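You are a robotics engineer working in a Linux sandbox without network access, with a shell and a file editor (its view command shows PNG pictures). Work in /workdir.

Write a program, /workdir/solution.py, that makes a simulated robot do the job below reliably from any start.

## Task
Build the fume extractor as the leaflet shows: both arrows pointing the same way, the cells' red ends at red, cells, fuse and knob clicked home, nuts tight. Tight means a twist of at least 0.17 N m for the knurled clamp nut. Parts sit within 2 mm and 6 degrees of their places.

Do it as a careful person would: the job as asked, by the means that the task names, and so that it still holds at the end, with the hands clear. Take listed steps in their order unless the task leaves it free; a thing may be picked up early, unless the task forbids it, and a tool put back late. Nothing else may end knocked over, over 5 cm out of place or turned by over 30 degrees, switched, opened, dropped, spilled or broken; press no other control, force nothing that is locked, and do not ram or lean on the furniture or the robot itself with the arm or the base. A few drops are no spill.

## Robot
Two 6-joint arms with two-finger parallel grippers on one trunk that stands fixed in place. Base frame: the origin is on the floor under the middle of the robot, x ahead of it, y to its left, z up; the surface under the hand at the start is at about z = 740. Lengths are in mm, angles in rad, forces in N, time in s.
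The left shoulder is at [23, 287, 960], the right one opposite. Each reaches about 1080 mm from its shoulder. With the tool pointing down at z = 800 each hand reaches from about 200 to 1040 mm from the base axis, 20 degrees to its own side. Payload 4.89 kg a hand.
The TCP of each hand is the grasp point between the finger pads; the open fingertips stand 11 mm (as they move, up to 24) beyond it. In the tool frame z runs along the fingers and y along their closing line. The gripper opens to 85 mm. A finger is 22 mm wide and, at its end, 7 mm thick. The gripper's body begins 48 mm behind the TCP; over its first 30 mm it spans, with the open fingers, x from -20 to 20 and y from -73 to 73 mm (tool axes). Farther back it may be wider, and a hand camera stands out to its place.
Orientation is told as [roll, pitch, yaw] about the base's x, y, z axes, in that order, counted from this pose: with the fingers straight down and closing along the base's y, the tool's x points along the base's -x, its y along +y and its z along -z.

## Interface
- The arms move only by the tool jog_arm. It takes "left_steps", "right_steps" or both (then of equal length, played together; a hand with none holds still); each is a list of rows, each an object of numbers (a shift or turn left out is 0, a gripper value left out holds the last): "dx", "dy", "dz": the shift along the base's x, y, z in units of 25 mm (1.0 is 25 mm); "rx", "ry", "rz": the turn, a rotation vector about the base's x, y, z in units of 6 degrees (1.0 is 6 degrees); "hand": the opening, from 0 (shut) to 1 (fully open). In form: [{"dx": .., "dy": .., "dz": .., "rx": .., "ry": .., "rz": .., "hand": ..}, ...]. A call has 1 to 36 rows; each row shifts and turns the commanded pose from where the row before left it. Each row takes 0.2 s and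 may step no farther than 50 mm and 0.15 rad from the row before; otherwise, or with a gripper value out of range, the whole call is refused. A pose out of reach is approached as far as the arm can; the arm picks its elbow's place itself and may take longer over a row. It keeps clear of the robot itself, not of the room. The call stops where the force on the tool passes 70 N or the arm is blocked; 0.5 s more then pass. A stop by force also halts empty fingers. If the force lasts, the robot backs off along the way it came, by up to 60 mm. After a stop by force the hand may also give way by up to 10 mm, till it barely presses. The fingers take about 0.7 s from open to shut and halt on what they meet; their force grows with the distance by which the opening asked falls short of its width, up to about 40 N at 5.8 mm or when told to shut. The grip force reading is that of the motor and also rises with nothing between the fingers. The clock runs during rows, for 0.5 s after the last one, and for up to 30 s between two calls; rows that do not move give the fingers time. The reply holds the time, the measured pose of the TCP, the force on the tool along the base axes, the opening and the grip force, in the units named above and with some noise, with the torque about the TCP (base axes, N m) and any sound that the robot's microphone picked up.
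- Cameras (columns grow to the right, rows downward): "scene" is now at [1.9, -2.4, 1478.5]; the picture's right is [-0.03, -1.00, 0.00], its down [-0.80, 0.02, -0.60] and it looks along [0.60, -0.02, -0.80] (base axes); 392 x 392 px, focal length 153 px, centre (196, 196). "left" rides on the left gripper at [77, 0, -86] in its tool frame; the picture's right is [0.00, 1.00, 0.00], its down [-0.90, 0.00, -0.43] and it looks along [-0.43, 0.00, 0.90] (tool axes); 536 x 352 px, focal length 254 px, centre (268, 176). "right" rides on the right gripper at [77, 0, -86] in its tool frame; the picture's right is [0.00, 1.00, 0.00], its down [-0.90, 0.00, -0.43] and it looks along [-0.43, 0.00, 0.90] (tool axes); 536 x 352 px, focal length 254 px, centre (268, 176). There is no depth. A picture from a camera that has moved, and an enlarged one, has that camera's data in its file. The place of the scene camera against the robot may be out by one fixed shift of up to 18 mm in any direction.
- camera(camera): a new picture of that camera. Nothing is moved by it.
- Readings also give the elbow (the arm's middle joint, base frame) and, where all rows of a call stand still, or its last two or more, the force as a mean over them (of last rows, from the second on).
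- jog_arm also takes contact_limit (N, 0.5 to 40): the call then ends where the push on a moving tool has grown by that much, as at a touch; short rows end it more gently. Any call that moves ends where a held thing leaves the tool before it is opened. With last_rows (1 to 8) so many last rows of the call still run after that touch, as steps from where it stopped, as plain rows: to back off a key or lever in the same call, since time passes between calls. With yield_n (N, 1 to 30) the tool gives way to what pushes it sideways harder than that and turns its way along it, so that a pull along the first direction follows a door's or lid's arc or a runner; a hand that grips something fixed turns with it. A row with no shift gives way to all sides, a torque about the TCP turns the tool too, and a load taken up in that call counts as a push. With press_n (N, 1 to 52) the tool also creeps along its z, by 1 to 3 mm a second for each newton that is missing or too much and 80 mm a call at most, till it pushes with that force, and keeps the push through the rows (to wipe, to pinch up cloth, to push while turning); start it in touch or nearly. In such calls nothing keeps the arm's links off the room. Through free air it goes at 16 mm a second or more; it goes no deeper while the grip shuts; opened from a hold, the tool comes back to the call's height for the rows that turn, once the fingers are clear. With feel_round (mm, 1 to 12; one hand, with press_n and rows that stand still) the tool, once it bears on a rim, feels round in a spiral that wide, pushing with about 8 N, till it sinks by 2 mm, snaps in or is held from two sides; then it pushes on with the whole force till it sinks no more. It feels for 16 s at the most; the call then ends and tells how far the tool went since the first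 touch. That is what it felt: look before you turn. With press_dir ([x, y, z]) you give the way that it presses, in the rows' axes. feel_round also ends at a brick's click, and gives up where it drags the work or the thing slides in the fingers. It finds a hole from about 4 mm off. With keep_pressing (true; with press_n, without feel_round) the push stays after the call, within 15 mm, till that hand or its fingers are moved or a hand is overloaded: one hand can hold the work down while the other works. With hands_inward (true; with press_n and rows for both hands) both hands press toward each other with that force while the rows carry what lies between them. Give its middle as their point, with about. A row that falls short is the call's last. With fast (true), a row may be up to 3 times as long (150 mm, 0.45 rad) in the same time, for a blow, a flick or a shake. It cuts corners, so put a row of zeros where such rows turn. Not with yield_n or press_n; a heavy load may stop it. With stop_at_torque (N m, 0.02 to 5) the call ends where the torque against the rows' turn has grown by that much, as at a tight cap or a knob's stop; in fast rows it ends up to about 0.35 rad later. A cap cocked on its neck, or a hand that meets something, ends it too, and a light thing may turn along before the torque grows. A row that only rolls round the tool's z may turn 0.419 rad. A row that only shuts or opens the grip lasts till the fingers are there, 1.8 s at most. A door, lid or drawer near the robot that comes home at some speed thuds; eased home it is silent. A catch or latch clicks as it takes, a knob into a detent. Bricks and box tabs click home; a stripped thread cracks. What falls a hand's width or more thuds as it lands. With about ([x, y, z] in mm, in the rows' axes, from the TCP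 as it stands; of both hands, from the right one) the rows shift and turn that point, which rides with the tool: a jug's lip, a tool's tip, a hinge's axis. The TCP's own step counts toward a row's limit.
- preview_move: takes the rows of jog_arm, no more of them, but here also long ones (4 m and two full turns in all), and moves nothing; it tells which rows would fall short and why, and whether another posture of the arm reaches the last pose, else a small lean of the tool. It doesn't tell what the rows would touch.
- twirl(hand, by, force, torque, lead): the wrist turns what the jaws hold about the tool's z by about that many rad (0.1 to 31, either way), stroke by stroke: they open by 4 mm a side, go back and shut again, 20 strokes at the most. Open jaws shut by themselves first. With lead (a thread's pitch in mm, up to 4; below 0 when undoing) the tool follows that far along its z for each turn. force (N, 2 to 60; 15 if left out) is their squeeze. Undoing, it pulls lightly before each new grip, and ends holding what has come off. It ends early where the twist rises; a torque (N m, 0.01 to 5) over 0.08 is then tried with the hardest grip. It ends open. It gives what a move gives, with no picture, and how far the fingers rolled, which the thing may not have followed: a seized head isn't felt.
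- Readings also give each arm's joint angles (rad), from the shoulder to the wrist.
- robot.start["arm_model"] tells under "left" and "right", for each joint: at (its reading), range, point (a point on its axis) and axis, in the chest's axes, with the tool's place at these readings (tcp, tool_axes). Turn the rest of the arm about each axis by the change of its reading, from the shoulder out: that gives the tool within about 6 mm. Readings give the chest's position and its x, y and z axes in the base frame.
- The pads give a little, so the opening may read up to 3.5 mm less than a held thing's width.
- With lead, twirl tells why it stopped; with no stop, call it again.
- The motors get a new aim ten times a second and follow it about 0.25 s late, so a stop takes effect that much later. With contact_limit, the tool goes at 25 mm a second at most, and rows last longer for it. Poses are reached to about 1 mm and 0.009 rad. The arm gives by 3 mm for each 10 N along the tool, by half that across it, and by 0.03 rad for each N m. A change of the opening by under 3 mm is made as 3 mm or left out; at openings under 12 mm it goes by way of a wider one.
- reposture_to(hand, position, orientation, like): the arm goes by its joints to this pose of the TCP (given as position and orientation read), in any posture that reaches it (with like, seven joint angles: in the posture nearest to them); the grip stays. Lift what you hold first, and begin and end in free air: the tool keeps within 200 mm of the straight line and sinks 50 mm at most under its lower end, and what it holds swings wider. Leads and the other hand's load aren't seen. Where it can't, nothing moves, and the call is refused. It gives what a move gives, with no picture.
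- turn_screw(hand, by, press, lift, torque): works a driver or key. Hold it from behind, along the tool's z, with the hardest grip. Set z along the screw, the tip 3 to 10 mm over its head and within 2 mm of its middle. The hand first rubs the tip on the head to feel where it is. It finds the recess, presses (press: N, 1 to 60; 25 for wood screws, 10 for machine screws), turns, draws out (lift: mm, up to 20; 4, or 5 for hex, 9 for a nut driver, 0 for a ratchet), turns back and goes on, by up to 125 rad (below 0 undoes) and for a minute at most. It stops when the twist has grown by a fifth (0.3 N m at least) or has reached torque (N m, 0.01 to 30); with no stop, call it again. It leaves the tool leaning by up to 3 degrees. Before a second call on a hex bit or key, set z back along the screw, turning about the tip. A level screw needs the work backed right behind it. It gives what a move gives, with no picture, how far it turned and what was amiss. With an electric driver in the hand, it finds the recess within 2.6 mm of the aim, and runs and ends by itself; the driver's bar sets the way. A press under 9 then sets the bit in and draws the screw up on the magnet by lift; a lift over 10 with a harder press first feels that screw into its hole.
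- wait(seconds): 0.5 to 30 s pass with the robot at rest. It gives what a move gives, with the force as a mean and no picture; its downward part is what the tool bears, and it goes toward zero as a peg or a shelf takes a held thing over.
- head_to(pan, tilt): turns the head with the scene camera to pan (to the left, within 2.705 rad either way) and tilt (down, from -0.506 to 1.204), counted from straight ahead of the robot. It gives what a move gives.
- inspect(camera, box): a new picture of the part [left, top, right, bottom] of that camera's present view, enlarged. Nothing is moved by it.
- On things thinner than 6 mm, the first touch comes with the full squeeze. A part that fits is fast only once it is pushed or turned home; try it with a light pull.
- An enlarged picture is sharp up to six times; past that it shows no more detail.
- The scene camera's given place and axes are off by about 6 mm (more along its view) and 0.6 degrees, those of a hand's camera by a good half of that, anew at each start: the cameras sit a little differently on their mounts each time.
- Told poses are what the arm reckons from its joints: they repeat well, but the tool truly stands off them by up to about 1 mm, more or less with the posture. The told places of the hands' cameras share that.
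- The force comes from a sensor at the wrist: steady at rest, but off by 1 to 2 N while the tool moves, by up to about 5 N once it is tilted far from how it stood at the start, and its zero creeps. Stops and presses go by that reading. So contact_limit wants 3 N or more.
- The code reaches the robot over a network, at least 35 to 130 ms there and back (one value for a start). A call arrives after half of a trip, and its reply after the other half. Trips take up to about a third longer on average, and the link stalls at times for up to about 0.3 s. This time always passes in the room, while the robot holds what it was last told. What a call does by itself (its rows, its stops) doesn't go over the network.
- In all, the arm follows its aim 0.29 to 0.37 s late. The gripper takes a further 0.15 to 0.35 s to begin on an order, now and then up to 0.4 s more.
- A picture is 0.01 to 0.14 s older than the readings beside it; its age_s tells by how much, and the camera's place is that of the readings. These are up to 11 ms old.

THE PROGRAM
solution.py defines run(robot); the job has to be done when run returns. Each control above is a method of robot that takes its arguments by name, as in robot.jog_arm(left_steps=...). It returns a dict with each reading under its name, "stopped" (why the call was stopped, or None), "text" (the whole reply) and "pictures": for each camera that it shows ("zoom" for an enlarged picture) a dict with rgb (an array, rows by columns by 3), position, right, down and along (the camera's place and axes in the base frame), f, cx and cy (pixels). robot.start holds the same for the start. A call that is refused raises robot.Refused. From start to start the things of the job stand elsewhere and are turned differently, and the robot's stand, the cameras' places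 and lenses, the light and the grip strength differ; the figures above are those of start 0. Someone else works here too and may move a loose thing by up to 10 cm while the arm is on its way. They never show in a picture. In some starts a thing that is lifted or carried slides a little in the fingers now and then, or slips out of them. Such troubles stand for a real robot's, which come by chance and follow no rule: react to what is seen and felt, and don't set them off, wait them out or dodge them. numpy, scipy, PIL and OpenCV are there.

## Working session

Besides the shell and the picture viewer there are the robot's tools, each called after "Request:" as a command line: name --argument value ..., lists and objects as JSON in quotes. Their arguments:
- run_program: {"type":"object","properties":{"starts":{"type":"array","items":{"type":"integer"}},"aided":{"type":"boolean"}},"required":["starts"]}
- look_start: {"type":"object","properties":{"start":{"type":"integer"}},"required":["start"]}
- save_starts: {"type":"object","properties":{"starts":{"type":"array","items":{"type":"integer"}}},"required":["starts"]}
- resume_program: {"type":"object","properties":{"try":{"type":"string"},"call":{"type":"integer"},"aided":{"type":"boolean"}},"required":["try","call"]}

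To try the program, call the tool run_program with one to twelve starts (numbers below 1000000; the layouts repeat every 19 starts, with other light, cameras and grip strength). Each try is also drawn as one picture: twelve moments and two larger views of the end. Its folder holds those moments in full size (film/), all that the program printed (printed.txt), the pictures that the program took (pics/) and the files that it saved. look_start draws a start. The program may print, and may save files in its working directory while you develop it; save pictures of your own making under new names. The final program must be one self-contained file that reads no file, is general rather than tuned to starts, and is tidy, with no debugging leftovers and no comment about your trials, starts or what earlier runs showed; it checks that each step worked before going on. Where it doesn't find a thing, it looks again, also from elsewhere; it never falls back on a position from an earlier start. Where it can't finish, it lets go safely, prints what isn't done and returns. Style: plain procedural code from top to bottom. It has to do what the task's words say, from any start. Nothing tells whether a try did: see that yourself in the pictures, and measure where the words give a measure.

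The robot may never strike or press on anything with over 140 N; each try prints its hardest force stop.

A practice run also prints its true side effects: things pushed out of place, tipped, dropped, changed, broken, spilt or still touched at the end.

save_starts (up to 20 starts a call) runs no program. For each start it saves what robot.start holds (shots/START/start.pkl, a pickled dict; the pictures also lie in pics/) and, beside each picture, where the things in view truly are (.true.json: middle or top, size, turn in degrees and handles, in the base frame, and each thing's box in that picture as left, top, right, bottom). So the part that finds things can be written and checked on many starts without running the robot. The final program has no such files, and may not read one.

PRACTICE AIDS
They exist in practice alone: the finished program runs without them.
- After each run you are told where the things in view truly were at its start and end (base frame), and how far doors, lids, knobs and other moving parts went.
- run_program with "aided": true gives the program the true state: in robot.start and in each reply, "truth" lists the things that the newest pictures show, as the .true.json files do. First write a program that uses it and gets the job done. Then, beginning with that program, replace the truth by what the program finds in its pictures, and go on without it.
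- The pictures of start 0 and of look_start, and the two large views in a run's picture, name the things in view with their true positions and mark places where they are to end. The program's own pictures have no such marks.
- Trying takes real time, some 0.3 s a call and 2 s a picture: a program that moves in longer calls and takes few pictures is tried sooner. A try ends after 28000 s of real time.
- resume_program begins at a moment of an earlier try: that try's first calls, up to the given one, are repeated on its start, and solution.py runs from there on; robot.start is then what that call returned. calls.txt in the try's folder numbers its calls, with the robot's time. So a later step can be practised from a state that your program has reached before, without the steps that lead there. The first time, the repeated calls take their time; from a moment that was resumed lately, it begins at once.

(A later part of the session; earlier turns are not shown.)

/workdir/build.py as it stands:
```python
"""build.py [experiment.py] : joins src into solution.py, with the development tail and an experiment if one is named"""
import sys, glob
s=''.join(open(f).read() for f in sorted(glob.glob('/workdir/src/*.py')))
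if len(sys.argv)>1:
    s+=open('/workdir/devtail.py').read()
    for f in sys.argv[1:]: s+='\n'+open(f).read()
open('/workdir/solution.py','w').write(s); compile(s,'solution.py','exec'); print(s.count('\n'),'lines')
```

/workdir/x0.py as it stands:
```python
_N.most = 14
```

Request:
run_program --starts '[112,113,114,115,116,117,118,119,120,121,122,123]'

```text
start 112: the program ran to its end; ended at 1251 s after 694 calls; force stops 0; side effects: none; picture: runs/039_start112/film.png
truly, at the start (base frame, mm): wire guard middle [593.0, 155.0, 780.0], turned 0.0 degrees; dust filter middle [695.0, 155.0, 780.0], turned 0.0 degrees; pleated filter middle [785.0, 155.0, 780.0], turned 0.0 degrees; carbon filter middle [549.0, 155.0, 780.0], turned 0.0 degrees; fan insert middle [643.0, 155.0, 780.0], turned 0.0 degrees; wire guard middle [739.0, 155.0, 780.0], turned 0.0 degrees; duct cover middle [727.0, -218.0, 766.0], turned 103.0 degrees; lithium cell middle [635.0, -165.0, 763.0], turned -90.0 degrees; knurled clamp nut middle [495.0, -143.0, 748.0], turned 57.0 degrees; lithium cell middle [595.0, -165.0, 763.0], turned -90.0 degrees; knurled clamp nut middle [496.0, -237.0, 748.0], turned 148.0 degrees; flat fuse middle [561.0, -70.0, 752.0], turned 18.0 degrees; speed control knob middle [549.0, -97.0, 758.0], turned -90.0 degrees; yellow towel middle [661.0, 381.0, 762.0], its own corners [[713.0, 492.0, 747.0], [617.0, 480.0, 741.0], [600.0, 423.0, 749.0], [739.0, 289.0, 741.0]], 20% lying open; extractor housing middle [673.0, -5.0, 787.0], turned -90.0 degrees; extractor kit board middle [671.0, -5.0, 752.0], turned -90.0 degrees
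truly, at the end (base frame, mm): wire guard middle [705.0, 59.0, 785.0], turned 90.0 degrees; dust filter middle [705.0, 40.0, 785.0], turned 90.0 degrees; pleated filter middle [705.0, 17.0, 785.0], turned 90.0 degrees; carbon filter middle [705.0, -9.0, 785.0], turned 90.0 degrees; fan insert middle [705.0, -40.0, 785.0], turned -90.0 degrees; wire guard middle [705.0, -68.0, 785.0], turned 90.0 degrees; duct cover middle [705.0, -5.0, 829.0], turned -90.0 degrees; lithium cell middle [645.0, 31.0, 768.0], turned -90.0 degrees; knurled clamp nut middle [666.0, -63.0, 828.0], turned 133.0 degrees; lithium cell middle [612.0, 31.0, 768.0], turned -90.0 degrees; knurled clamp nut middle [745.0, 53.0, 828.0], turned -109.0 degrees; flat fuse middle [623.0, -33.0, 786.0], turned 90.0 degrees; speed control knob middle [623.0, -63.0, 784.0], turned -50.0 degrees; yellow towel middle [661.0, 381.0, 762.0], its own corners [[713.0, 492.0, 747.0], [617.0, 480.0, 741.0], [600.0, 423.0, 749.0], [739.0, 289.0, 741.0]], 20% lying open; teal t-shirt middle [618.0, -579.0, 786.0], its own corners (two of the hem, then the upper outer ends) [[519.0, -536.0, 742.0], [551.0, -555.0, 741.0], [521.0, -619.0, 770.0], [521.0, -604.0, 744.0]], the middle of its top edge [676.0, -600.0, 818.0], 12% lying open
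The fume extractor is built.

start 113: the program ran to its end; ended at 1202 s after 648 calls; force stops 0; side effects: none; picture: runs/039_start113/film.png
truly, at the start (base frame, mm): wire guard middle [643.0, 255.0, 780.0], turned 0.0 degrees; dust filter middle [745.0, 255.0, 780.0], turned 0.0 degrees; pleated filter middle [835.0, 255.0, 780.0], turned 0.0 degrees; carbon filter middle [599.0, 255.0, 780.0], turned 0.0 degrees; fan insert middle [843.0, 88.0, 780.0], turned 172.0 degrees; wire guard middle [789.0, 255.0, 780.0], turned 0.0 degrees; duct cover middle [792.0, -92.0, 771.0], turned 66.0 degrees; lithium cell middle [685.0, -65.0, 763.0], turned -90.0 degrees; knurled clamp nut middle [521.0, -53.0, 748.0], turned -100.0 degrees; lithium cell middle [645.0, -65.0, 763.0], turned -90.0 degrees; knurled clamp nut middle [562.0, -124.0, 749.0], turned 174.0 degrees; flat fuse middle [599.0, 55.0, 761.0], turned -90.0 degrees; speed control knob middle [532.0, -1.0, 748.0], turned 47.0 degrees; yellow towel middle [711.0, 481.0, 762.0], its own corners [[763.0, 592.0, 747.0], [667.0, 580.0, 741.0], [650.0, 523.0, 749.0], [789.0, 389.0, 741.0]], 20% lying open; extractor housing middle [723.0, 95.0, 787.0], turned -90.0 degrees; extractor kit board middle [721.0, 95.0, 752.0], turned -90.0 degrees
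truly, at the end (base frame, mm): wire guard middle [755.0, 158.0, 785.0], turned 90.0 degrees; dust filter middle [755.0, 140.0, 785.0], turned 90.0 degrees; pleated filter middle [755.0, 116.0, 785.0], turned 90.0 degrees; carbon filter middle [755.0, 91.0, 785.0], turned 90.0 degrees; fan insert middle [755.0, 59.0, 785.0], turned -91.0 degrees; wire guard middle [755.0, 32.0, 785.0], turned 90.0 degrees; duct cover middle [755.0, 95.0, 829.0], turned 90.0 degrees; lithium cell middle [695.0, 131.0, 768.0], turned -90.0 degrees; knurled clamp nut middle [795.0, 153.0, 828.0], turned 40.0 degrees; lithium cell middle [662.0, 131.0, 768.0], turned -91.0 degrees; knurled clamp nut middle [715.0, 37.0, 828.0], turned -47.0 degrees; flat fuse middle [673.0, 67.0, 786.0], turned -90.0 degrees; speed control knob middle [673.0, 37.0, 784.0], turned 84.0 degrees; yellow towel middle [711.0, 481.0, 762.0], its own corners [[763.0, 592.0, 747.0], [667.0, 580.0, 741.0], [650.0, 523.0, 749.0], [789.0, 389.0, 741.0]], 20% lying open; teal t-shirt middle [668.0, -479.0, 786.0], its own corners (two of the hem, then the upper outer ends) [[569.0, -436.0, 742.0], [601.0, -455.0, 741.0], [571.0, -519.0, 770.0], [571.0, -504.0, 744.0]], the middle of its top edge [726.0, -500.0, 818.0], 12% lying open
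The fume extractor is built.

start 114: the program ran to its end; ended at 1380 s after 728 calls; force stops 0; side effects: none; picture: runs/039_start114/film.png
truly, at the start (base frame, mm): wire guard middle [543.0, 105.0, 780.0], turned 0.0 degrees; dust filter middle [645.0, 105.0, 780.0], turned 0.0 degrees; pleated filter middle [735.0, 105.0, 780.0], turned 0.0 degrees; carbon filter middle [499.0, 105.0, 780.0], turned 0.0 degrees; fan insert middle [752.0, 209.0, 752.0], turned -99.0 degrees; wire guard middle [689.0, 105.0, 780.0], turned 0.0 degrees; duct cover middle [665.0, -228.0, 770.0], turned -84.0 degrees; lithium cell middle [585.0, -215.0, 763.0], turned -90.0 degrees; lithium cell middle [545.0, -215.0, 763.0], turned -90.0 degrees; flat fuse middle [499.0, -95.0, 761.0], turned -90.0 degrees; speed control knob middle [450.0, -111.0, 748.0], turned -102.0 degrees; yellow towel middle [611.0, 331.0, 762.0], its own corners [[663.0, 442.0, 747.0], [567.0, 430.0, 741.0], [550.0, 373.0, 749.0], [689.0, 239.0, 741.0]], 20% lying open; extractor housing middle [623.0, -55.0, 787.0], turned -90.0 degrees; extractor kit board middle [621.0, -55.0, 752.0], turned -90.0 degrees; teal t-shirt middle [568.0, -629.0, 786.0], its own corners (two of the hem, then the upper outer ends) [[469.0, -586.0, 742.0], [501.0, -605.0, 741.0], [471.0, -669.0, 770.0], [471.0, -654.0, 744.0]], the middle of its top edge [626.0, -650.0, 818.0], 12% lying open; extractor leaflet middle [887.0, -46.0, 873.0], turned -89.0 degrees
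truly, at the end (base frame, mm): wire guard middle [655.0, 8.0, 785.0], turned 90.0 degrees; dust filter middle [656.0, -10.0, 785.0], turned 90.0 degrees; pleated filter middle [655.0, -34.0, 785.0], turned 90.0 degrees; carbon filter middle [656.0, -59.0, 785.0], turned 90.0 degrees; fan insert middle [655.0, -91.0, 785.0], turned -90.0 degrees; wire guard middle [656.0, -118.0, 785.0], turned 90.0 degrees; duct cover middle [655.0, -55.0, 829.0], turned 90.0 degrees; lithium cell middle [595.0, -19.0, 768.0], turned -90.0 degrees; knurled clamp nut middle [616.0, -113.0, 828.0], turned -142.0 degrees; lithium cell middle [562.0, -19.0, 768.0], turned -90.0 degrees; knurled clamp nut middle [695.0, 3.0, 828.0], turned -51.0 degrees; flat fuse middle [573.0, -83.0, 786.0], turned -90.0 degrees; speed control knob middle [573.0, -113.0, 784.0], turned -157.0 degrees; teal t-shirt middle [568.0, -629.0, 786.0], its own corners (two of the hem, then the upper outer ends) [[469.0, -586.0, 742.0], [501.0, -605.0, 741.0], [471.0, -669.0, 770.0], [471.0, -654.0, 744.0]], the middle of its top edge [626.0, -650.0, 818.0], 12% lying open; yellow towel middle [611.0, 331.0, 762.0], its own corners [[663.0, 442.0, 747.0], [567.0, 430.0, 741.0], [550.0, 373.0, 749.0], [689.0, 239.0, 741.0]], 20% lying open
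The fume extractor is built.

start 115: the program ran to its end; ended at 1249 s after 683 calls; force stops 0; side effects: none; picture: runs/039_start115/film.png
truly, at the start (base frame, mm): wire guard middle [643.0, 205.0, 780.0], turned 0.0 degrees; dust filter middle [745.0, 205.0, 780.0], turned 0.0 degrees; pleated filter middle [835.0, 205.0, 780.0], turned 0.0 degrees; carbon filter middle [599.0, 205.0, 780.0], turned 0.0 degrees; fan insert middle [693.0, 205.0, 780.0], turned 0.0 degrees; wire guard middle [789.0, 205.0, 780.0], turned 0.0 degrees; duct cover middle [789.0, -115.0, 771.0], turned 0.0 degrees; lithium cell middle [685.0, -115.0, 763.0], turned -90.0 degrees; knurled clamp nut middle [502.0, -124.0, 748.0], turned -126.0 degrees; lithium cell middle [625.0, -122.0, 759.0], turned -169.0 degrees; knurled clamp nut middle [539.0, -202.0, 748.0], turned 66.0 degrees; flat fuse middle [525.0, -46.0, 742.0], turned -100.0 degrees; speed control knob middle [606.0, -60.0, 758.0], turned -147.0 degrees; extractor housing middle [723.0, 45.0, 787.0], turned -90.0 degrees; extractor kit board middle [721.0, 45.0, 752.0], turned -90.0 degrees
truly, at the end (base frame, mm): wire guard middle [755.0, 109.0, 785.0], turned 90.0 degrees; dust filter middle [755.0, 90.0, 785.0], turned 90.0 degrees; pleated filter middle [756.0, 67.0, 785.0], turned 90.0 degrees; carbon filter middle [755.0, 41.0, 785.0], turned 90.0 degrees; fan insert middle [756.0, 10.0, 785.0], turned -90.0 degrees; wire guard middle [755.0, -18.0, 785.0], turned 90.0 degrees; duct cover middle [755.0, 45.0, 829.0], turned 90.0 degrees; lithium cell middle [695.0, 82.0, 768.0], turned -90.0 degrees; knurled clamp nut middle [716.0, -12.0, 828.0], turned -3.0 degrees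; lithium cell middle [662.0, 82.0, 768.0], turned -89.0 degrees; knurled clamp nut middle [795.0, 104.0, 828.0], turned -156.0 degrees; flat fuse middle [673.0, 18.0, 786.0], turned 90.0 degrees; speed control knob middle [673.0, -12.0, 784.0], turned 127.0 degrees; teal t-shirt middle [668.0, -529.0, 786.0], its own corners (two of the hem, then the upper outer ends) [[569.0, -486.0, 742.0], [601.0, -505.0, 741.0], [571.0, -569.0, 770.0], [571.0, -554.0, 744.0]], the middle of its top edge [726.0, -550.0, 818.0], 12% lying open; yellow towel middle [711.0, 431.0, 762.0], its own corners [[763.0, 542.0, 747.0], [667.0, 530.0, 741.0], [650.0, 473.0, 749.0], [789.0, 339.0, 741.0]], 20% lying open
The fume extractor is built.

start 116: the program ran to its end; ended at 1254 s after 684 calls; force stops 0; side effects: none; picture: runs/039_start116/film.png
truly, at the start (base frame, mm): wire guard middle [593.0, 155.0, 780.0], turned 0.0 degrees; dust filter middle [695.0, 155.0, 780.0], turned 0.0 degrees; pleated filter middle [785.0, 155.0, 780.0], turned 0.0 degrees; carbon filter middle [549.0, 155.0, 780.0], turned 0.0 degrees; fan insert middle [634.0, 259.0, 753.0], turned 83.0 degrees; wire guard middle [739.0, 155.0, 780.0], turned 0.0 degrees; duct cover middle [739.0, -165.0, 771.0], turned 0.0 degrees; lithium cell middle [635.0, -165.0, 763.0], turned -90.0 degrees; knurled clamp nut middle [549.0, -145.0, 758.0], turned -90.0 degrees; lithium cell middle [595.0, -165.0, 763.0], turned -90.0 degrees; knurled clamp nut middle [507.0, -273.0, 748.0], turned 150.0 degrees; flat fuse middle [527.0, -51.0, 752.0], turned -170.0 degrees; speed control knob middle [549.0, -97.0, 758.0], turned -90.0 degrees; extractor housing middle [673.0, -5.0, 787.0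], turned -90.0 degrees; teal t-shirt middle [618.0, -579.0, 786.0], its own corners (two of the hem, then the upper outer ends) [[519.0, -536.0, 742.0], [551.0, -555.0, 741.0], [521.0, -619.0, 770.0], [521.0, -604.0, 744.0]], the middle of its top edge [676.0, -600.0, 818.0], 12% lying open; extractor kit board middle [671.0, -5.0, 752.0], turned -90.0 degrees
truly, at the end (base frame, mm): wire guard middle [706.0, 58.0, 785.0], turned 90.0 degrees; dust filter middle [706.0, 40.0, 785.0], turned 90.0 degrees; pleated filter middle [705.0, 17.0, 785.0], turned 90.0 degrees; carbon filter middle [705.0, -9.0, 785.0], turned 90.0 degrees; fan insert middle [705.0, -41.0, 785.0], turned -90.0 degrees; wire guard middle [705.0, -69.0, 785.0], turned 90.0 degrees; duct cover middle [705.0, -5.0, 829.0], turned 90.0 degrees; lithium cell middle [646.0, 31.0, 768.0], turned -90.0 degrees; knurled clamp nut middle [666.0, -63.0, 828.0], turned 15.0 degrees; lithium cell middle [613.0, 31.0, 768.0], turned -90.0 degrees; knurled clamp nut middle [745.0, 53.0, 828.0], turned -78.0 degrees; flat fuse middle [624.0, -33.0, 786.0], turned 90.0 degrees; speed control knob middle [623.0, -63.0, 784.0], turned -118.0 degrees; teal t-shirt middle [618.0, -579.0, 786.0], its own corners (two of the hem, then the upper outer ends) [[519.0, -536.0, 742.0], [551.0, -555.0, 741.0], [521.0, -619.0, 770.0], [521.0, -604.0, 744.0]], the middle of its top edge [676.0, -600.0, 818.0], 12% lying open; yellow towel middle [662.0, 381.0, 761.0], its own corners [[713.0, 492.0, 747.0], [617.0, 480.0, 741.0], [600.0, 423.0, 749.0], [741.0, 281.0, 741.0]], 21% lying open
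The fume extractor is built.

start 117: the program ran to its end; ended at 1192 s after 674 calls; force stops 0; side effects: none; picture: runs/039_start117/film.png
truly, at the start (base frame, mm): wire guard middle [643.0, 155.0, 780.0], turned 0.0 degrees; dust filter middle [745.0, 155.0, 780.0], turned 0.0 degrees; pleated filter middle [835.0, 155.0, 780.0], turned 0.0 degrees; carbon filter middle [599.0, 155.0, 780.0], turned 0.0 degrees; fan insert middle [836.0, 62.0, 780.0], turned -12.0 degrees; wire guard middle [789.0, 155.0, 780.0], turned 0.0 degrees; duct cover middle [781.0, -215.0, 767.0], turned 98.0 degrees; lithium cell middle [685.0, -165.0, 763.0], turned -90.0 degrees; knurled clamp nut middle [599.0, -145.0, 758.0], turned -90.0 degrees; lithium cell middle [645.0, -165.0, 763.0], turned -90.0 degrees; knurled clamp nut middle [507.0, -199.0, 748.0], turned -102.0 degrees; flat fuse middle [573.0, -33.0, 752.0], turned 115.0 degrees; speed control knob middle [520.0, -51.0, 748.0], turned 112.0 degrees; yellow towel middle [711.0, 381.0, 762.0], its own corners [[763.0, 492.0, 747.0], [667.0, 480.0, 741.0], [650.0, 423.0, 749.0], [789.0, 289.0, 741.0]], 20% lying open; extractor housing middle [723.0, -5.0, 787.0], turned -90.0 degrees; extractor kit board middle [721.0, -5.0, 752.0], turned -90.0 degrees
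truly, at the end (base frame, mm): wire guard middle [755.0, 59.0, 785.0], turned 90.0 degrees; dust filter middle [755.0, 40.0, 785.0], turned 90.0 degrees; pleated filter middle [755.0, 17.0, 785.0], turned 90.0 degrees; carbon filter middle [755.0, -9.0, 785.0], turned 90.0 degrees; fan insert middle [755.0, -40.0, 785.0], turned -90.0 degrees; wire guard middle [755.0, -68.0, 785.0], turned 90.0 degrees; duct cover middle [755.0, -4.0, 829.0], turned -90.0 degrees; lithium cell middle [695.0, 32.0, 768.0], turned -90.0 degrees; knurled clamp nut middle [715.0, -62.0, 828.0], turned 17.0 degrees; lithium cell middle [662.0, 32.0, 768.0], turned -90.0 degrees; knurled clamp nut middle [794.0, 54.0, 828.0], turned 45.0 degrees; flat fuse middle [673.0, -32.0, 786.0], turned 92.0 degrees; speed control knob middle [673.0, -62.0, 784.0], turned 110.0 degrees; teal t-shirt middle [668.0, -579.0, 786.0], its own corners (two of the hem, then the upper outer ends) [[569.0, -536.0, 742.0], [601.0, -555.0, 741.0], [571.0, -619.0, 770.0], [571.0, -604.0, 744.0]], the middle of its top edge [726.0, -600.0, 818.0], 12% lying open; yellow towel middle [711.0, 381.0, 762.0], its own corners [[763.0, 492.0, 747.0], [667.0, 480.0, 741.0], [650.0, 423.0, 749.0], [789.0, 289.0, 741.0]], 20% lying open
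The fume extractor is built.

start 118: the program ran to its end; ended at 1273 s after 685 calls; force stops 0; side effects: none; picture: runs/039_start118/film.png
truly, at the start (base frame, mm): wire guard middle [643.0, 255.0, 780.0], turned 0.0 degrees; dust filter middle [745.0, 255.0, 780.0], turned 0.0 degrees; pleated filter middle [835.0, 255.0, 780.0], turned 0.0 degrees; carbon filter middle [599.0, 255.0, 780.0], turned 0.0 degrees; fan insert middle [689.0, 329.0, 777.0], turned -141.0 degrees; wire guard middle [789.0, 255.0, 780.0], turned 0.0 degrees; duct cover middle [773.0, -79.0, 771.0], turned -76.0 degrees; lithium cell middle [685.0, -65.0, 763.0], turned -90.0 degrees; knurled clamp nut middle [557.0, -50.0, 751.0], turned -92.0 degrees; lithium cell middle [645.0, -65.0, 763.0], turned -90.0 degrees; knurled clamp nut middle [504.0, -96.0, 748.0], turned 145.0 degrees; flat fuse middle [561.0, 51.0, 742.0], turned -9.0 degrees; speed control knob middle [599.0, 3.0, 758.0], turned -90.0 degrees; extractor housing middle [723.0, 95.0, 787.0], turned -90.0 degrees; yellow towel middle [711.0, 481.0, 762.0], its own corners [[763.0, 592.0, 747.0], [667.0, 580.0, 741.0], [650.0, 523.0, 749.0], [789.0, 389.0, 741.0]], 20% lying open; extractor kit board middle [721.0, 95.0, 752.0], turned -90.0 degrees
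truly, at the end (base frame, mm): wire guard middle [755.0, 159.0, 785.0], turned 90.0 degrees; dust filter middle [755.0, 140.0, 785.0], turned 90.0 degrees; pleated filter middle [756.0, 117.0, 785.0], turned 90.0 degrees; carbon filter middle [756.0, 91.0, 785.0], turned 90.0 degrees; fan insert middle [756.0, 60.0, 785.0], turned -90.0 degrees; wire guard middle [755.0, 32.0, 785.0], turned 90.0 degrees; duct cover middle [755.0, 95.0, 829.0], turned -90.0 degrees; lithium cell middle [695.0, 131.0, 768.0], turned -90.0 degrees; knurled clamp nut middle [795.0, 153.0, 828.0], turned 36.0 degrees; lithium cell middle [662.0, 131.0, 768.0], turned -90.0 degrees; knurled clamp nut middle [716.0, 37.0, 828.0], turned -99.0 degrees; flat fuse middle [673.0, 67.0, 786.0], turned 91.0 degrees; speed control knob middle [673.0, 37.0, 784.0], turned -121.0 degrees; teal t-shirt middle [668.0, -479.0, 786.0], its own corners (two of the hem, then the upper outer ends) [[569.0, -436.0, 742.0], [601.0, -455.0, 741.0], [571.0, -519.0, 770.0], [571.0, -504.0, 744.0]], the middle of its top edge [726.0, -500.0, 818.0], 12% lying open; yellow towel middle [711.0, 481.0, 762.0], its own corners [[763.0, 592.0, 747.0], [667.0, 580.0, 741.0], [650.0, 523.0, 749.0], [789.0, 389.0, 741.0]], 20% lying open
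The fume extractor is built.

start 119: the program ran to its end; ended at 1182 s after 626 calls; force stops 0; side effects: none; picture: runs/039_start119/film.png
truly, at the start (base frame, mm): wire guard middle [543.0, 55.0, 780.0], turned 0.0 degrees; dust filter middle [645.0, 55.0, 780.0], turned 0.0 degrees; pleated filter middle [735.0, 55.0, 780.0], turned 0.0 degrees; carbon filter middle [499.0, 55.0, 780.0], turned 0.0 degrees; fan insert middle [589.0, 112.0, 780.0], turned -115.0 degrees; wire guard middle [689.0, 55.0, 780.0], turned 0.0 degrees; duct cover middle [689.0, -265.0, 771.0], turned 0.0 degrees; lithium cell middle [585.0, -265.0, 763.0], turned -90.0 degrees; knurled clamp nut middle [461.0, -238.0, 749.0], turned -10.0 degrees; lithium cell middle [524.0, -252.0, 759.0], turned -32.0 degrees; flat fuse middle [435.0, -110.0, 742.0], turned 179.0 degrees; speed control knob middle [438.0, -200.0, 748.0], turned -89.0 degrees; yellow towel middle [611.0, 281.0, 762.0], its own corners [[663.0, 392.0, 747.0], [567.0, 380.0, 741.0], [550.0, 323.0, 749.0], [689.0, 189.0, 741.0]], 20% lying open; extractor housing middle [623.0, -105.0, 787.0], turned -90.0 degrees; extractor kit board middle [621.0, -105.0, 752.0], turned -90.0 degrees
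truly, at the end (base frame, mm): wire guard middle [655.0, -41.0, 785.0], turned 90.0 degrees; dust filter middle [655.0, -60.0, 785.0], turned 90.0 degrees; pleated filter middle [655.0, -83.0, 785.0], turned 90.0 degrees; carbon filter middle [655.0, -109.0, 785.0], turned 90.0 degrees; fan insert middle [655.0, -141.0, 785.0], turned -90.0 degrees; wire guard middle [655.0, -168.0, 785.0], turned 90.0 degrees; duct cover middle [655.0, -105.0, 829.0], turned 90.0 degrees; lithium cell middle [595.0, -69.0, 768.0], turned -91.0 degrees; knurled clamp nut middle [616.0, -163.0, 828.0], turned 135.0 degrees; lithium cell middle [562.0, -69.0, 768.0], turned -90.0 degrees; knurled clamp nut middle [695.0, -47.0, 828.0], turned 98.0 degrees; flat fuse middle [573.0, -133.0, 786.0], turned 90.0 degrees; speed control knob middle [573.0, -163.0, 784.0], turned -25.0 degrees; teal t-shirt middle [568.0, -679.0, 786.0], its own corners (two of the hem, then the upper outer ends) [[469.0, -636.0, 742.0], [501.0, -655.0, 741.0], [471.0, -719.0, 770.0], [471.0, -704.0, 744.0]], the middle of its top edge [626.0, -700.0, 818.0], 12% lying open; yellow towel middle [611.0, 281.0, 762.0], its own corners [[663.0, 392.0, 747.0], [567.0, 380.0, 741.0], [550.0, 323.0, 749.0], [689.0, 189.0, 741.0]], 20% lying open
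The fume extractor is built.

start 120: the program ran to its end; ended at 1197 s after 638 calls; force stops 0; side effects: none; picture: runs/039_start120/film.png
truly, at the start (base frame, mm): wire guard middle [543.0, 205.0, 780.0], turned 0.0 degrees; dust filter middle [645.0, 205.0, 780.0], turned 0.0 degrees; pleated filter middle [735.0, 205.0, 780.0], turned 0.0 degrees; carbon filter middle [499.0, 205.0, 780.0], turned 0.0 degrees; fan insert middle [593.0, 205.0, 780.0], turned 0.0 degrees; wire guard middle [689.0, 205.0, 780.0], turned 0.0 degrees; duct cover middle [679.0, -184.0, 764.0], turned -77.0 degrees; lithium cell middle [585.0, -115.0, 763.0], turned -90.0 degrees; knurled clamp nut middle [456.0, -124.0, 748.0], turned -111.0 degrees; lithium cell middle [545.0, -115.0, 763.0], turned -90.0 degrees; knurled clamp nut middle [506.0, -170.0, 758.0], turned 69.0 degrees; speed control knob middle [456.0, -56.0, 750.0], turned -67.0 degrees; yellow towel middle [611.0, 431.0, 762.0], its own corners [[663.0, 542.0, 747.0], [567.0, 530.0, 741.0], [550.0, 473.0, 749.0], [689.0, 339.0, 741.0]], 20% lying open; extractor housing middle [623.0, 45.0, 787.0], turned -90.0 degrees; extractor kit board middle [621.0, 45.0, 752.0], turned -90.0 degrees; teal t-shirt middle [568.0, -529.0, 786.0], its own corners (two of the hem, then the upper outer ends) [[469.0, -486.0, 742.0], [501.0, -505.0, 741.0], [471.0, -569.0, 770.0], [471.0, -554.0, 744.0]], the middle of its top edge [626.0, -550.0, 818.0], 12% lying open
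truly, at the end (base frame, mm): wire guard middle [655.0, 108.0, 785.0], turned 90.0 degrees; dust filter middle [655.0, 90.0, 785.0], turned 90.0 degrees; pleated filter middle [655.0, 66.0, 785.0], turned 90.0 degrees; carbon filter middle [655.0, 41.0, 785.0], turned 90.0 degrees; fan insert middle [655.0, 10.0, 785.0], turned -90.0 degrees; wire guard middle [655.0, -19.0, 785.0], turned 90.0 degrees; duct cover middle [655.0, 45.0, 829.0], turned 90.0 degrees; lithium cell middle [595.0, 81.0, 768.0], turned -91.0 degrees; knurled clamp nut middle [695.0, 103.0, 828.0], turned 32.0 degrees; lithium cell middle [562.0, 82.0, 768.0], turned -90.0 degrees; knurled clamp nut middle [615.0, -13.0, 828.0], turned 175.0 degrees; flat fuse middle [573.0, 17.0, 786.0], turned 90.0 degrees; speed control knob middle [573.0, -13.0, 784.0], turned 93.0 degrees; teal t-shirt middle [568.0, -529.0, 786.0], its own corners (two of the hem, then the upper outer ends) [[469.0, -486.0, 742.0], [501.0, -505.0, 741.0], [471.0, -569.0, 770.0], [471.0, -554.0, 744.0]], the middle of its top edge [626.0, -550.0, 818.0], 12% lying open; yellow towel middle [611.0, 431.0, 762.0], its own corners [[663.0, 542.0, 747.0], [567.0, 530.0, 741.0], [550.0, 473.0, 749.0], [689.0, 339.0, 741.0]], 20% lying open
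The fume extractor is built.

start 121: the program ran to its end; ended at 1187 s after 645 calls; force stops 0; side effects: none; picture: runs/039_start121/film.png
truly, at the start (base frame, mm): wire guard middle [593.0, 205.0, 780.0], turned 0.0 degrees; dust filter middle [695.0, 205.0, 780.0], turned 0.0 degrees; pleated filter middle [785.0, 205.0, 780.0], turned 0.0 degrees; carbon filter middle [549.0, 205.0, 780.0], turned 0.0 degrees; fan insert middle [643.0, 205.0, 780.0], turned 0.0 degrees; wire guard middle [739.0, 205.0, 780.0], turned 0.0 degrees; duct cover middle [739.0, -115.0, 771.0], turned 0.0 degrees; lithium cell middle [635.0, -115.0, 763.0], turned -90.0 degrees; knurled clamp nut middle [500.0, -98.0, 748.0], turned 120.0 degrees; lithium cell middle [595.0, -115.0, 763.0], turned -90.0 degrees; knurled clamp nut middle [501.0, -176.0, 748.0], turned -64.0 degrees; flat fuse middle [467.0, 135.0, 742.0], turned 17.0 degrees; speed control knob middle [536.0, -35.0, 758.0], turned 6.0 degrees; extractor housing middle [673.0, 45.0, 787.0], turned -90.0 degrees; extractor kit board middle [671.0, 45.0, 752.0], turned -90.0 degrees; yellow towel middle [661.0, 431.0, 762.0], its own corners [[713.0, 542.0, 747.0], [617.0, 530.0, 741.0], [600.0, 473.0, 749.0], [739.0, 339.0, 741.0]], 20% lying open
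truly, at the end (base frame, mm): wire guard middle [705.0, 109.0, 785.0], turned 90.0 degrees; dust filter middle [706.0, 90.0, 785.0], turned 90.0 degrees; pleated filter middle [705.0, 67.0, 785.0], turned 90.0 degrees; carbon filter middle [705.0, 41.0, 785.0], turned 90.0 degrees; fan insert middle [705.0, 10.0, 785.0], turned -90.0 degrees; wire guard middle [705.0, -18.0, 785.0], turned 90.0 degrees; duct cover middle [705.0, 45.0, 829.0], turned 90.0 degrees; lithium cell middle [645.0, 81.0, 768.0], turned -90.0 degrees; knurled clamp nut middle [666.0, -13.0, 828.0], turned -168.0 degrees; lithium cell middle [612.0, 81.0, 768.0], turned -90.0 degrees; knurled clamp nut middle [745.0, 103.0, 828.0], turned 37.0 degrees; flat fuse middle [623.0, 17.0, 786.0], turned 90.0 degrees; speed control knob middle [623.0, -13.0, 784.0], turned -82.0 degrees; yellow towel middle [661.0, 431.0, 762.0], its own corners [[713.0, 542.0, 747.0], [617.0, 530.0, 741.0], [600.0, 473.0, 749.0], [739.0, 339.0, 741.0]], 20% lying open; teal t-shirt middle [618.0, -529.0, 786.0], its own corners (two of the hem, then the upper outer ends) [[519.0, -486.0, 742.0], [551.0, -505.0, 741.0], [521.0, -569.0, 770.0], [521.0, -554.0, 744.0]], the middle of its top edge [676.0, -550.0, 818.0], 12% lying open
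The fume extractor is built.

start 122: the program ran to its end; ended at 1261 s after 678 calls; force stops 0; side effects: none; picture: runs/039_start122/film.png
truly, at the start (base frame, mm): wire guard middle [593.0, 105.0, 780.0], turned 0.0 degrees; dust filter middle [695.0, 105.0, 780.0], turned 0.0 degrees; pleated filter middle [785.0, 105.0, 780.0], turned 0.0 degrees; carbon filter middle [549.0, 105.0, 780.0], turned 0.0 degrees; fan insert middle [643.0, 105.0, 780.0], turned 0.0 degrees; wire guard middle [739.0, 105.0, 780.0], turned 0.0 degrees; duct cover middle [739.0, -215.0, 771.0], turned 0.0 degrees; lithium cell middle [636.0, -215.0, 763.0], turned -90.0 degrees; knurled clamp nut middle [457.0, -220.0, 748.0], turned 129.0 degrees; lithium cell middle [596.0, -215.0, 763.0], turned -90.0 degrees; knurled clamp nut middle [550.0, -320.0, 748.0], turned 16.0 degrees; flat fuse middle [530.0, -92.0, 752.0], turned 92.0 degrees; speed control knob middle [500.0, -113.0, 748.0], turned -35.0 degrees; yellow towel middle [661.0, 331.0, 762.0], its own corners [[713.0, 443.0, 747.0], [617.0, 430.0, 741.0], [600.0, 373.0, 749.0], [739.0, 239.0, 741.0]], 20% lying open; teal t-shirt middle [618.0, -629.0, 786.0], its own corners (two of the hem, then the upper outer ends) [[519.0, -586.0, 742.0], [551.0, -604.0, 741.0], [521.0, -668.0, 770.0], [521.0, -654.0, 744.0]], the middle of its top edge [676.0, -650.0, 818.0], 12% lying open; extractor housing middle [673.0, -55.0, 787.0], turned -90.0 degrees
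truly, at the end (base frame, mm): wire guard middle [706.0, 9.0, 785.0], turned 90.0 degrees; dust filter middle [706.0, -9.0, 785.0], turned 90.0 degrees; pleated filter middle [705.0, -33.0, 785.0], turned 90.0 degrees; carbon filter middle [706.0, -59.0, 785.0], turned 90.0 degrees; fan insert middle [705.0, -90.0, 785.0], turned -90.0 degrees; wire guard middle [705.0, -118.0, 785.0], turned 90.0 degrees; duct cover middle [705.0, -55.0, 829.0], turned 90.0 degrees; lithium cell middle [645.0, -18.0, 768.0], turned -91.0 degrees; knurled clamp nut middle [666.0, -112.0, 828.0], turned -130.0 degrees; lithium cell middle [612.0, -18.0, 768.0], turned -90.0 degrees; knurled clamp nut middle [745.0, 4.0, 828.0], turned 147.0 degrees; flat fuse middle [623.0, -82.0, 786.0], turned 90.0 degrees; speed control knob middle [623.0, -112.0, 784.0], turned 74.0 degrees; teal t-shirt middle [618.0, -629.0, 786.0], its own corners (two of the hem, then the upper outer ends) [[519.0, -586.0, 742.0], [551.0, -604.0, 741.0], [521.0, -668.0, 770.0], [521.0, -654.0, 744.0]], the middle of its top edge [676.0, -650.0, 818.0], 12% lying open; yellow towel middle [661.0, 331.0, 762.0], its own corners [[713.0, 443.0, 747.0], [617.0, 430.0, 741.0], [600.0, 373.0, 749.0], [739.0, 239.0, 741.0]], 20% lying open
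The fume extractor is built.

start 123: the program ran to its end; ended at 1246 s after 682 calls; force stops 0; side effects: none; picture: runs/039_start123/film.png
truly, at the start (base frame, mm): wire guard middle [593.0, 155.0, 780.0], turned 0.0 degrees; dust filter middle [695.0, 155.0, 780.0], turned 0.0 degrees; pleated filter middle [785.0, 155.0, 780.0], turned 0.0 degrees; carbon filter middle [549.0, 155.0, 780.0], turned 0.0 degrees; fan insert middle [643.0, 155.0, 780.0], turned 0.0 degrees; wire guard middle [739.0, 155.0, 780.0], turned 0.0 degrees; duct cover middle [739.0, -165.0, 771.0], turned 0.0 degrees; lithium cell middle [635.0, -165.0, 763.0], turned -90.0 degrees; knurled clamp nut middle [474.0, -151.0, 748.0], turned 78.0 degrees; lithium cell middle [595.0, -165.0, 763.0], turned -90.0 degrees; knurled clamp nut middle [547.0, -234.0, 749.0], turned -139.0 degrees; flat fuse middle [571.0, -23.0, 752.0], turned -179.0 degrees; speed control knob middle [495.0, -93.0, 748.0], turned -158.0 degrees; yellow towel middle [661.0, 381.0, 762.0], its own corners [[713.0, 493.0, 747.0], [617.0, 480.0, 741.0], [600.0, 423.0, 749.0], [739.0, 289.0, 741.0]], 20% lying open; teal t-shirt middle [618.0, -579.0, 786.0], its own corners (two of the hem, then the upper outer ends) [[519.0, -536.0, 742.0], [551.0, -554.0, 741.0], [521.0, -618.0, 770.0], [521.0, -604.0, 744.0]], the middle of its top edge [676.0, -600.0, 818.0], 12% lying open; extractor housing middle [673.0, -5.0, 787.0], turned -90.0 degrees
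truly, at the end (base frame, mm): wire guard middle [705.0, 59.0, 785.0], turned 90.0 degrees; dust filter middle [705.0, 41.0, 785.0], turned 90.0 degrees; pleated filter middle [705.0, 17.0, 785.0], turned 90.0 degrees; carbon filter middle [705.0, -9.0, 785.0], turned 90.0 degrees; fan insert middle [706.0, -40.0, 785.0], turned -90.0 degrees; wire guard middle [706.0, -68.0, 785.0], turned 90.0 degrees; duct cover middle [705.0, -4.0, 829.0], turned 90.0 degrees; lithium cell middle [645.0, 31.0, 768.0], turned -90.0 degrees; knurled clamp nut middle [745.0, 54.0, 828.0], turned -143.0 degrees; lithium cell middle [612.0, 31.0, 768.0], turned -90.0 degrees; knurled clamp nut middle [666.0, -62.0, 828.0], turned 12.0 degrees; flat fuse middle [624.0, -33.0, 786.0], turned 90.0 degrees; speed control knob middle [624.0, -63.0, 784.0], turned 176.0 degrees; yellow towel middle [661.0, 381.0, 762.0], its own corners [[713.0, 493.0, 747.0], [617.0, 480.0, 741.0], [600.0, 423.0, 749.0], [739.0, 289.0, 741.0]], 20% lying open; teal t-shirt middle [618.0, -579.0, 786.0], its own corners (two of the hem, then the upper outer ends) [[519.0, -536.0, 742.0], [551.0, -554.0, 741.0], [521.0, -618.0, 770.0], [521.0, -604.0, 744.0]], the middle of its top edge [676.0, -600.0, 818.0], 12% lying open
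The fume extractor is built.
```

```bash
cd /workdir; ls runs/039_start116; head -5 runs/039_start116/calls.txt | cut -c1-300; grep -n -i -E "twirl|heard|snap" runs/039_start116/calls.txt | cut -c1-300; cat runs/039_start116/printed.txt; ls runs/039_start116/pics | tail -5; ls runs/039_start116/pics | wc -l
```

```text
calls.txt
film
film.png
pics
printed.txt
solution.py
1 0.1 s inspect
2 0.2 s inspect
3 0.4 s camera
4 0.5 s camera
5 4.8 s jog_arm
626:626 934.3 s twirl
627:627 997.8 s twirl
628:628 1024.2 s twirl
673:673 1151.0 s twirl
674:674 1213.9 s twirl
675:675 1239.0 s twirl
The fume extractor is built.
738_zoom.png
740_zoom.json
740_zoom.png
741_zoom.json
741_zoom.png
558
```

```bash
cd /workdir; for s in 112 113 114 115 116 117 118 119 120 121 122 123; do echo -n "$s: "; grep -E " camera$" runs/039_start$s/calls.txt | awk '{printf "%d ", $2}'; echo; done; python3 build.py x0.py
```

```text
112: 0 0 46 63 73 
113: 0 0 48 60 70 
114: 0 0 48 67 82 
115: 0 0 46 61 73 
116: 0 0 46 60 69 
117: 0 0 45 63 73 643 649 655 
118: 0 0 46 61 70 597 616 628 
119: 0 0 46 60 69 
120: 0 0 47 64 73 
121: 0 0 46 61 74 
122: 0 0 47 65 78 714 724 732 
123: 0 0 47 64 77 
1915 lines
```

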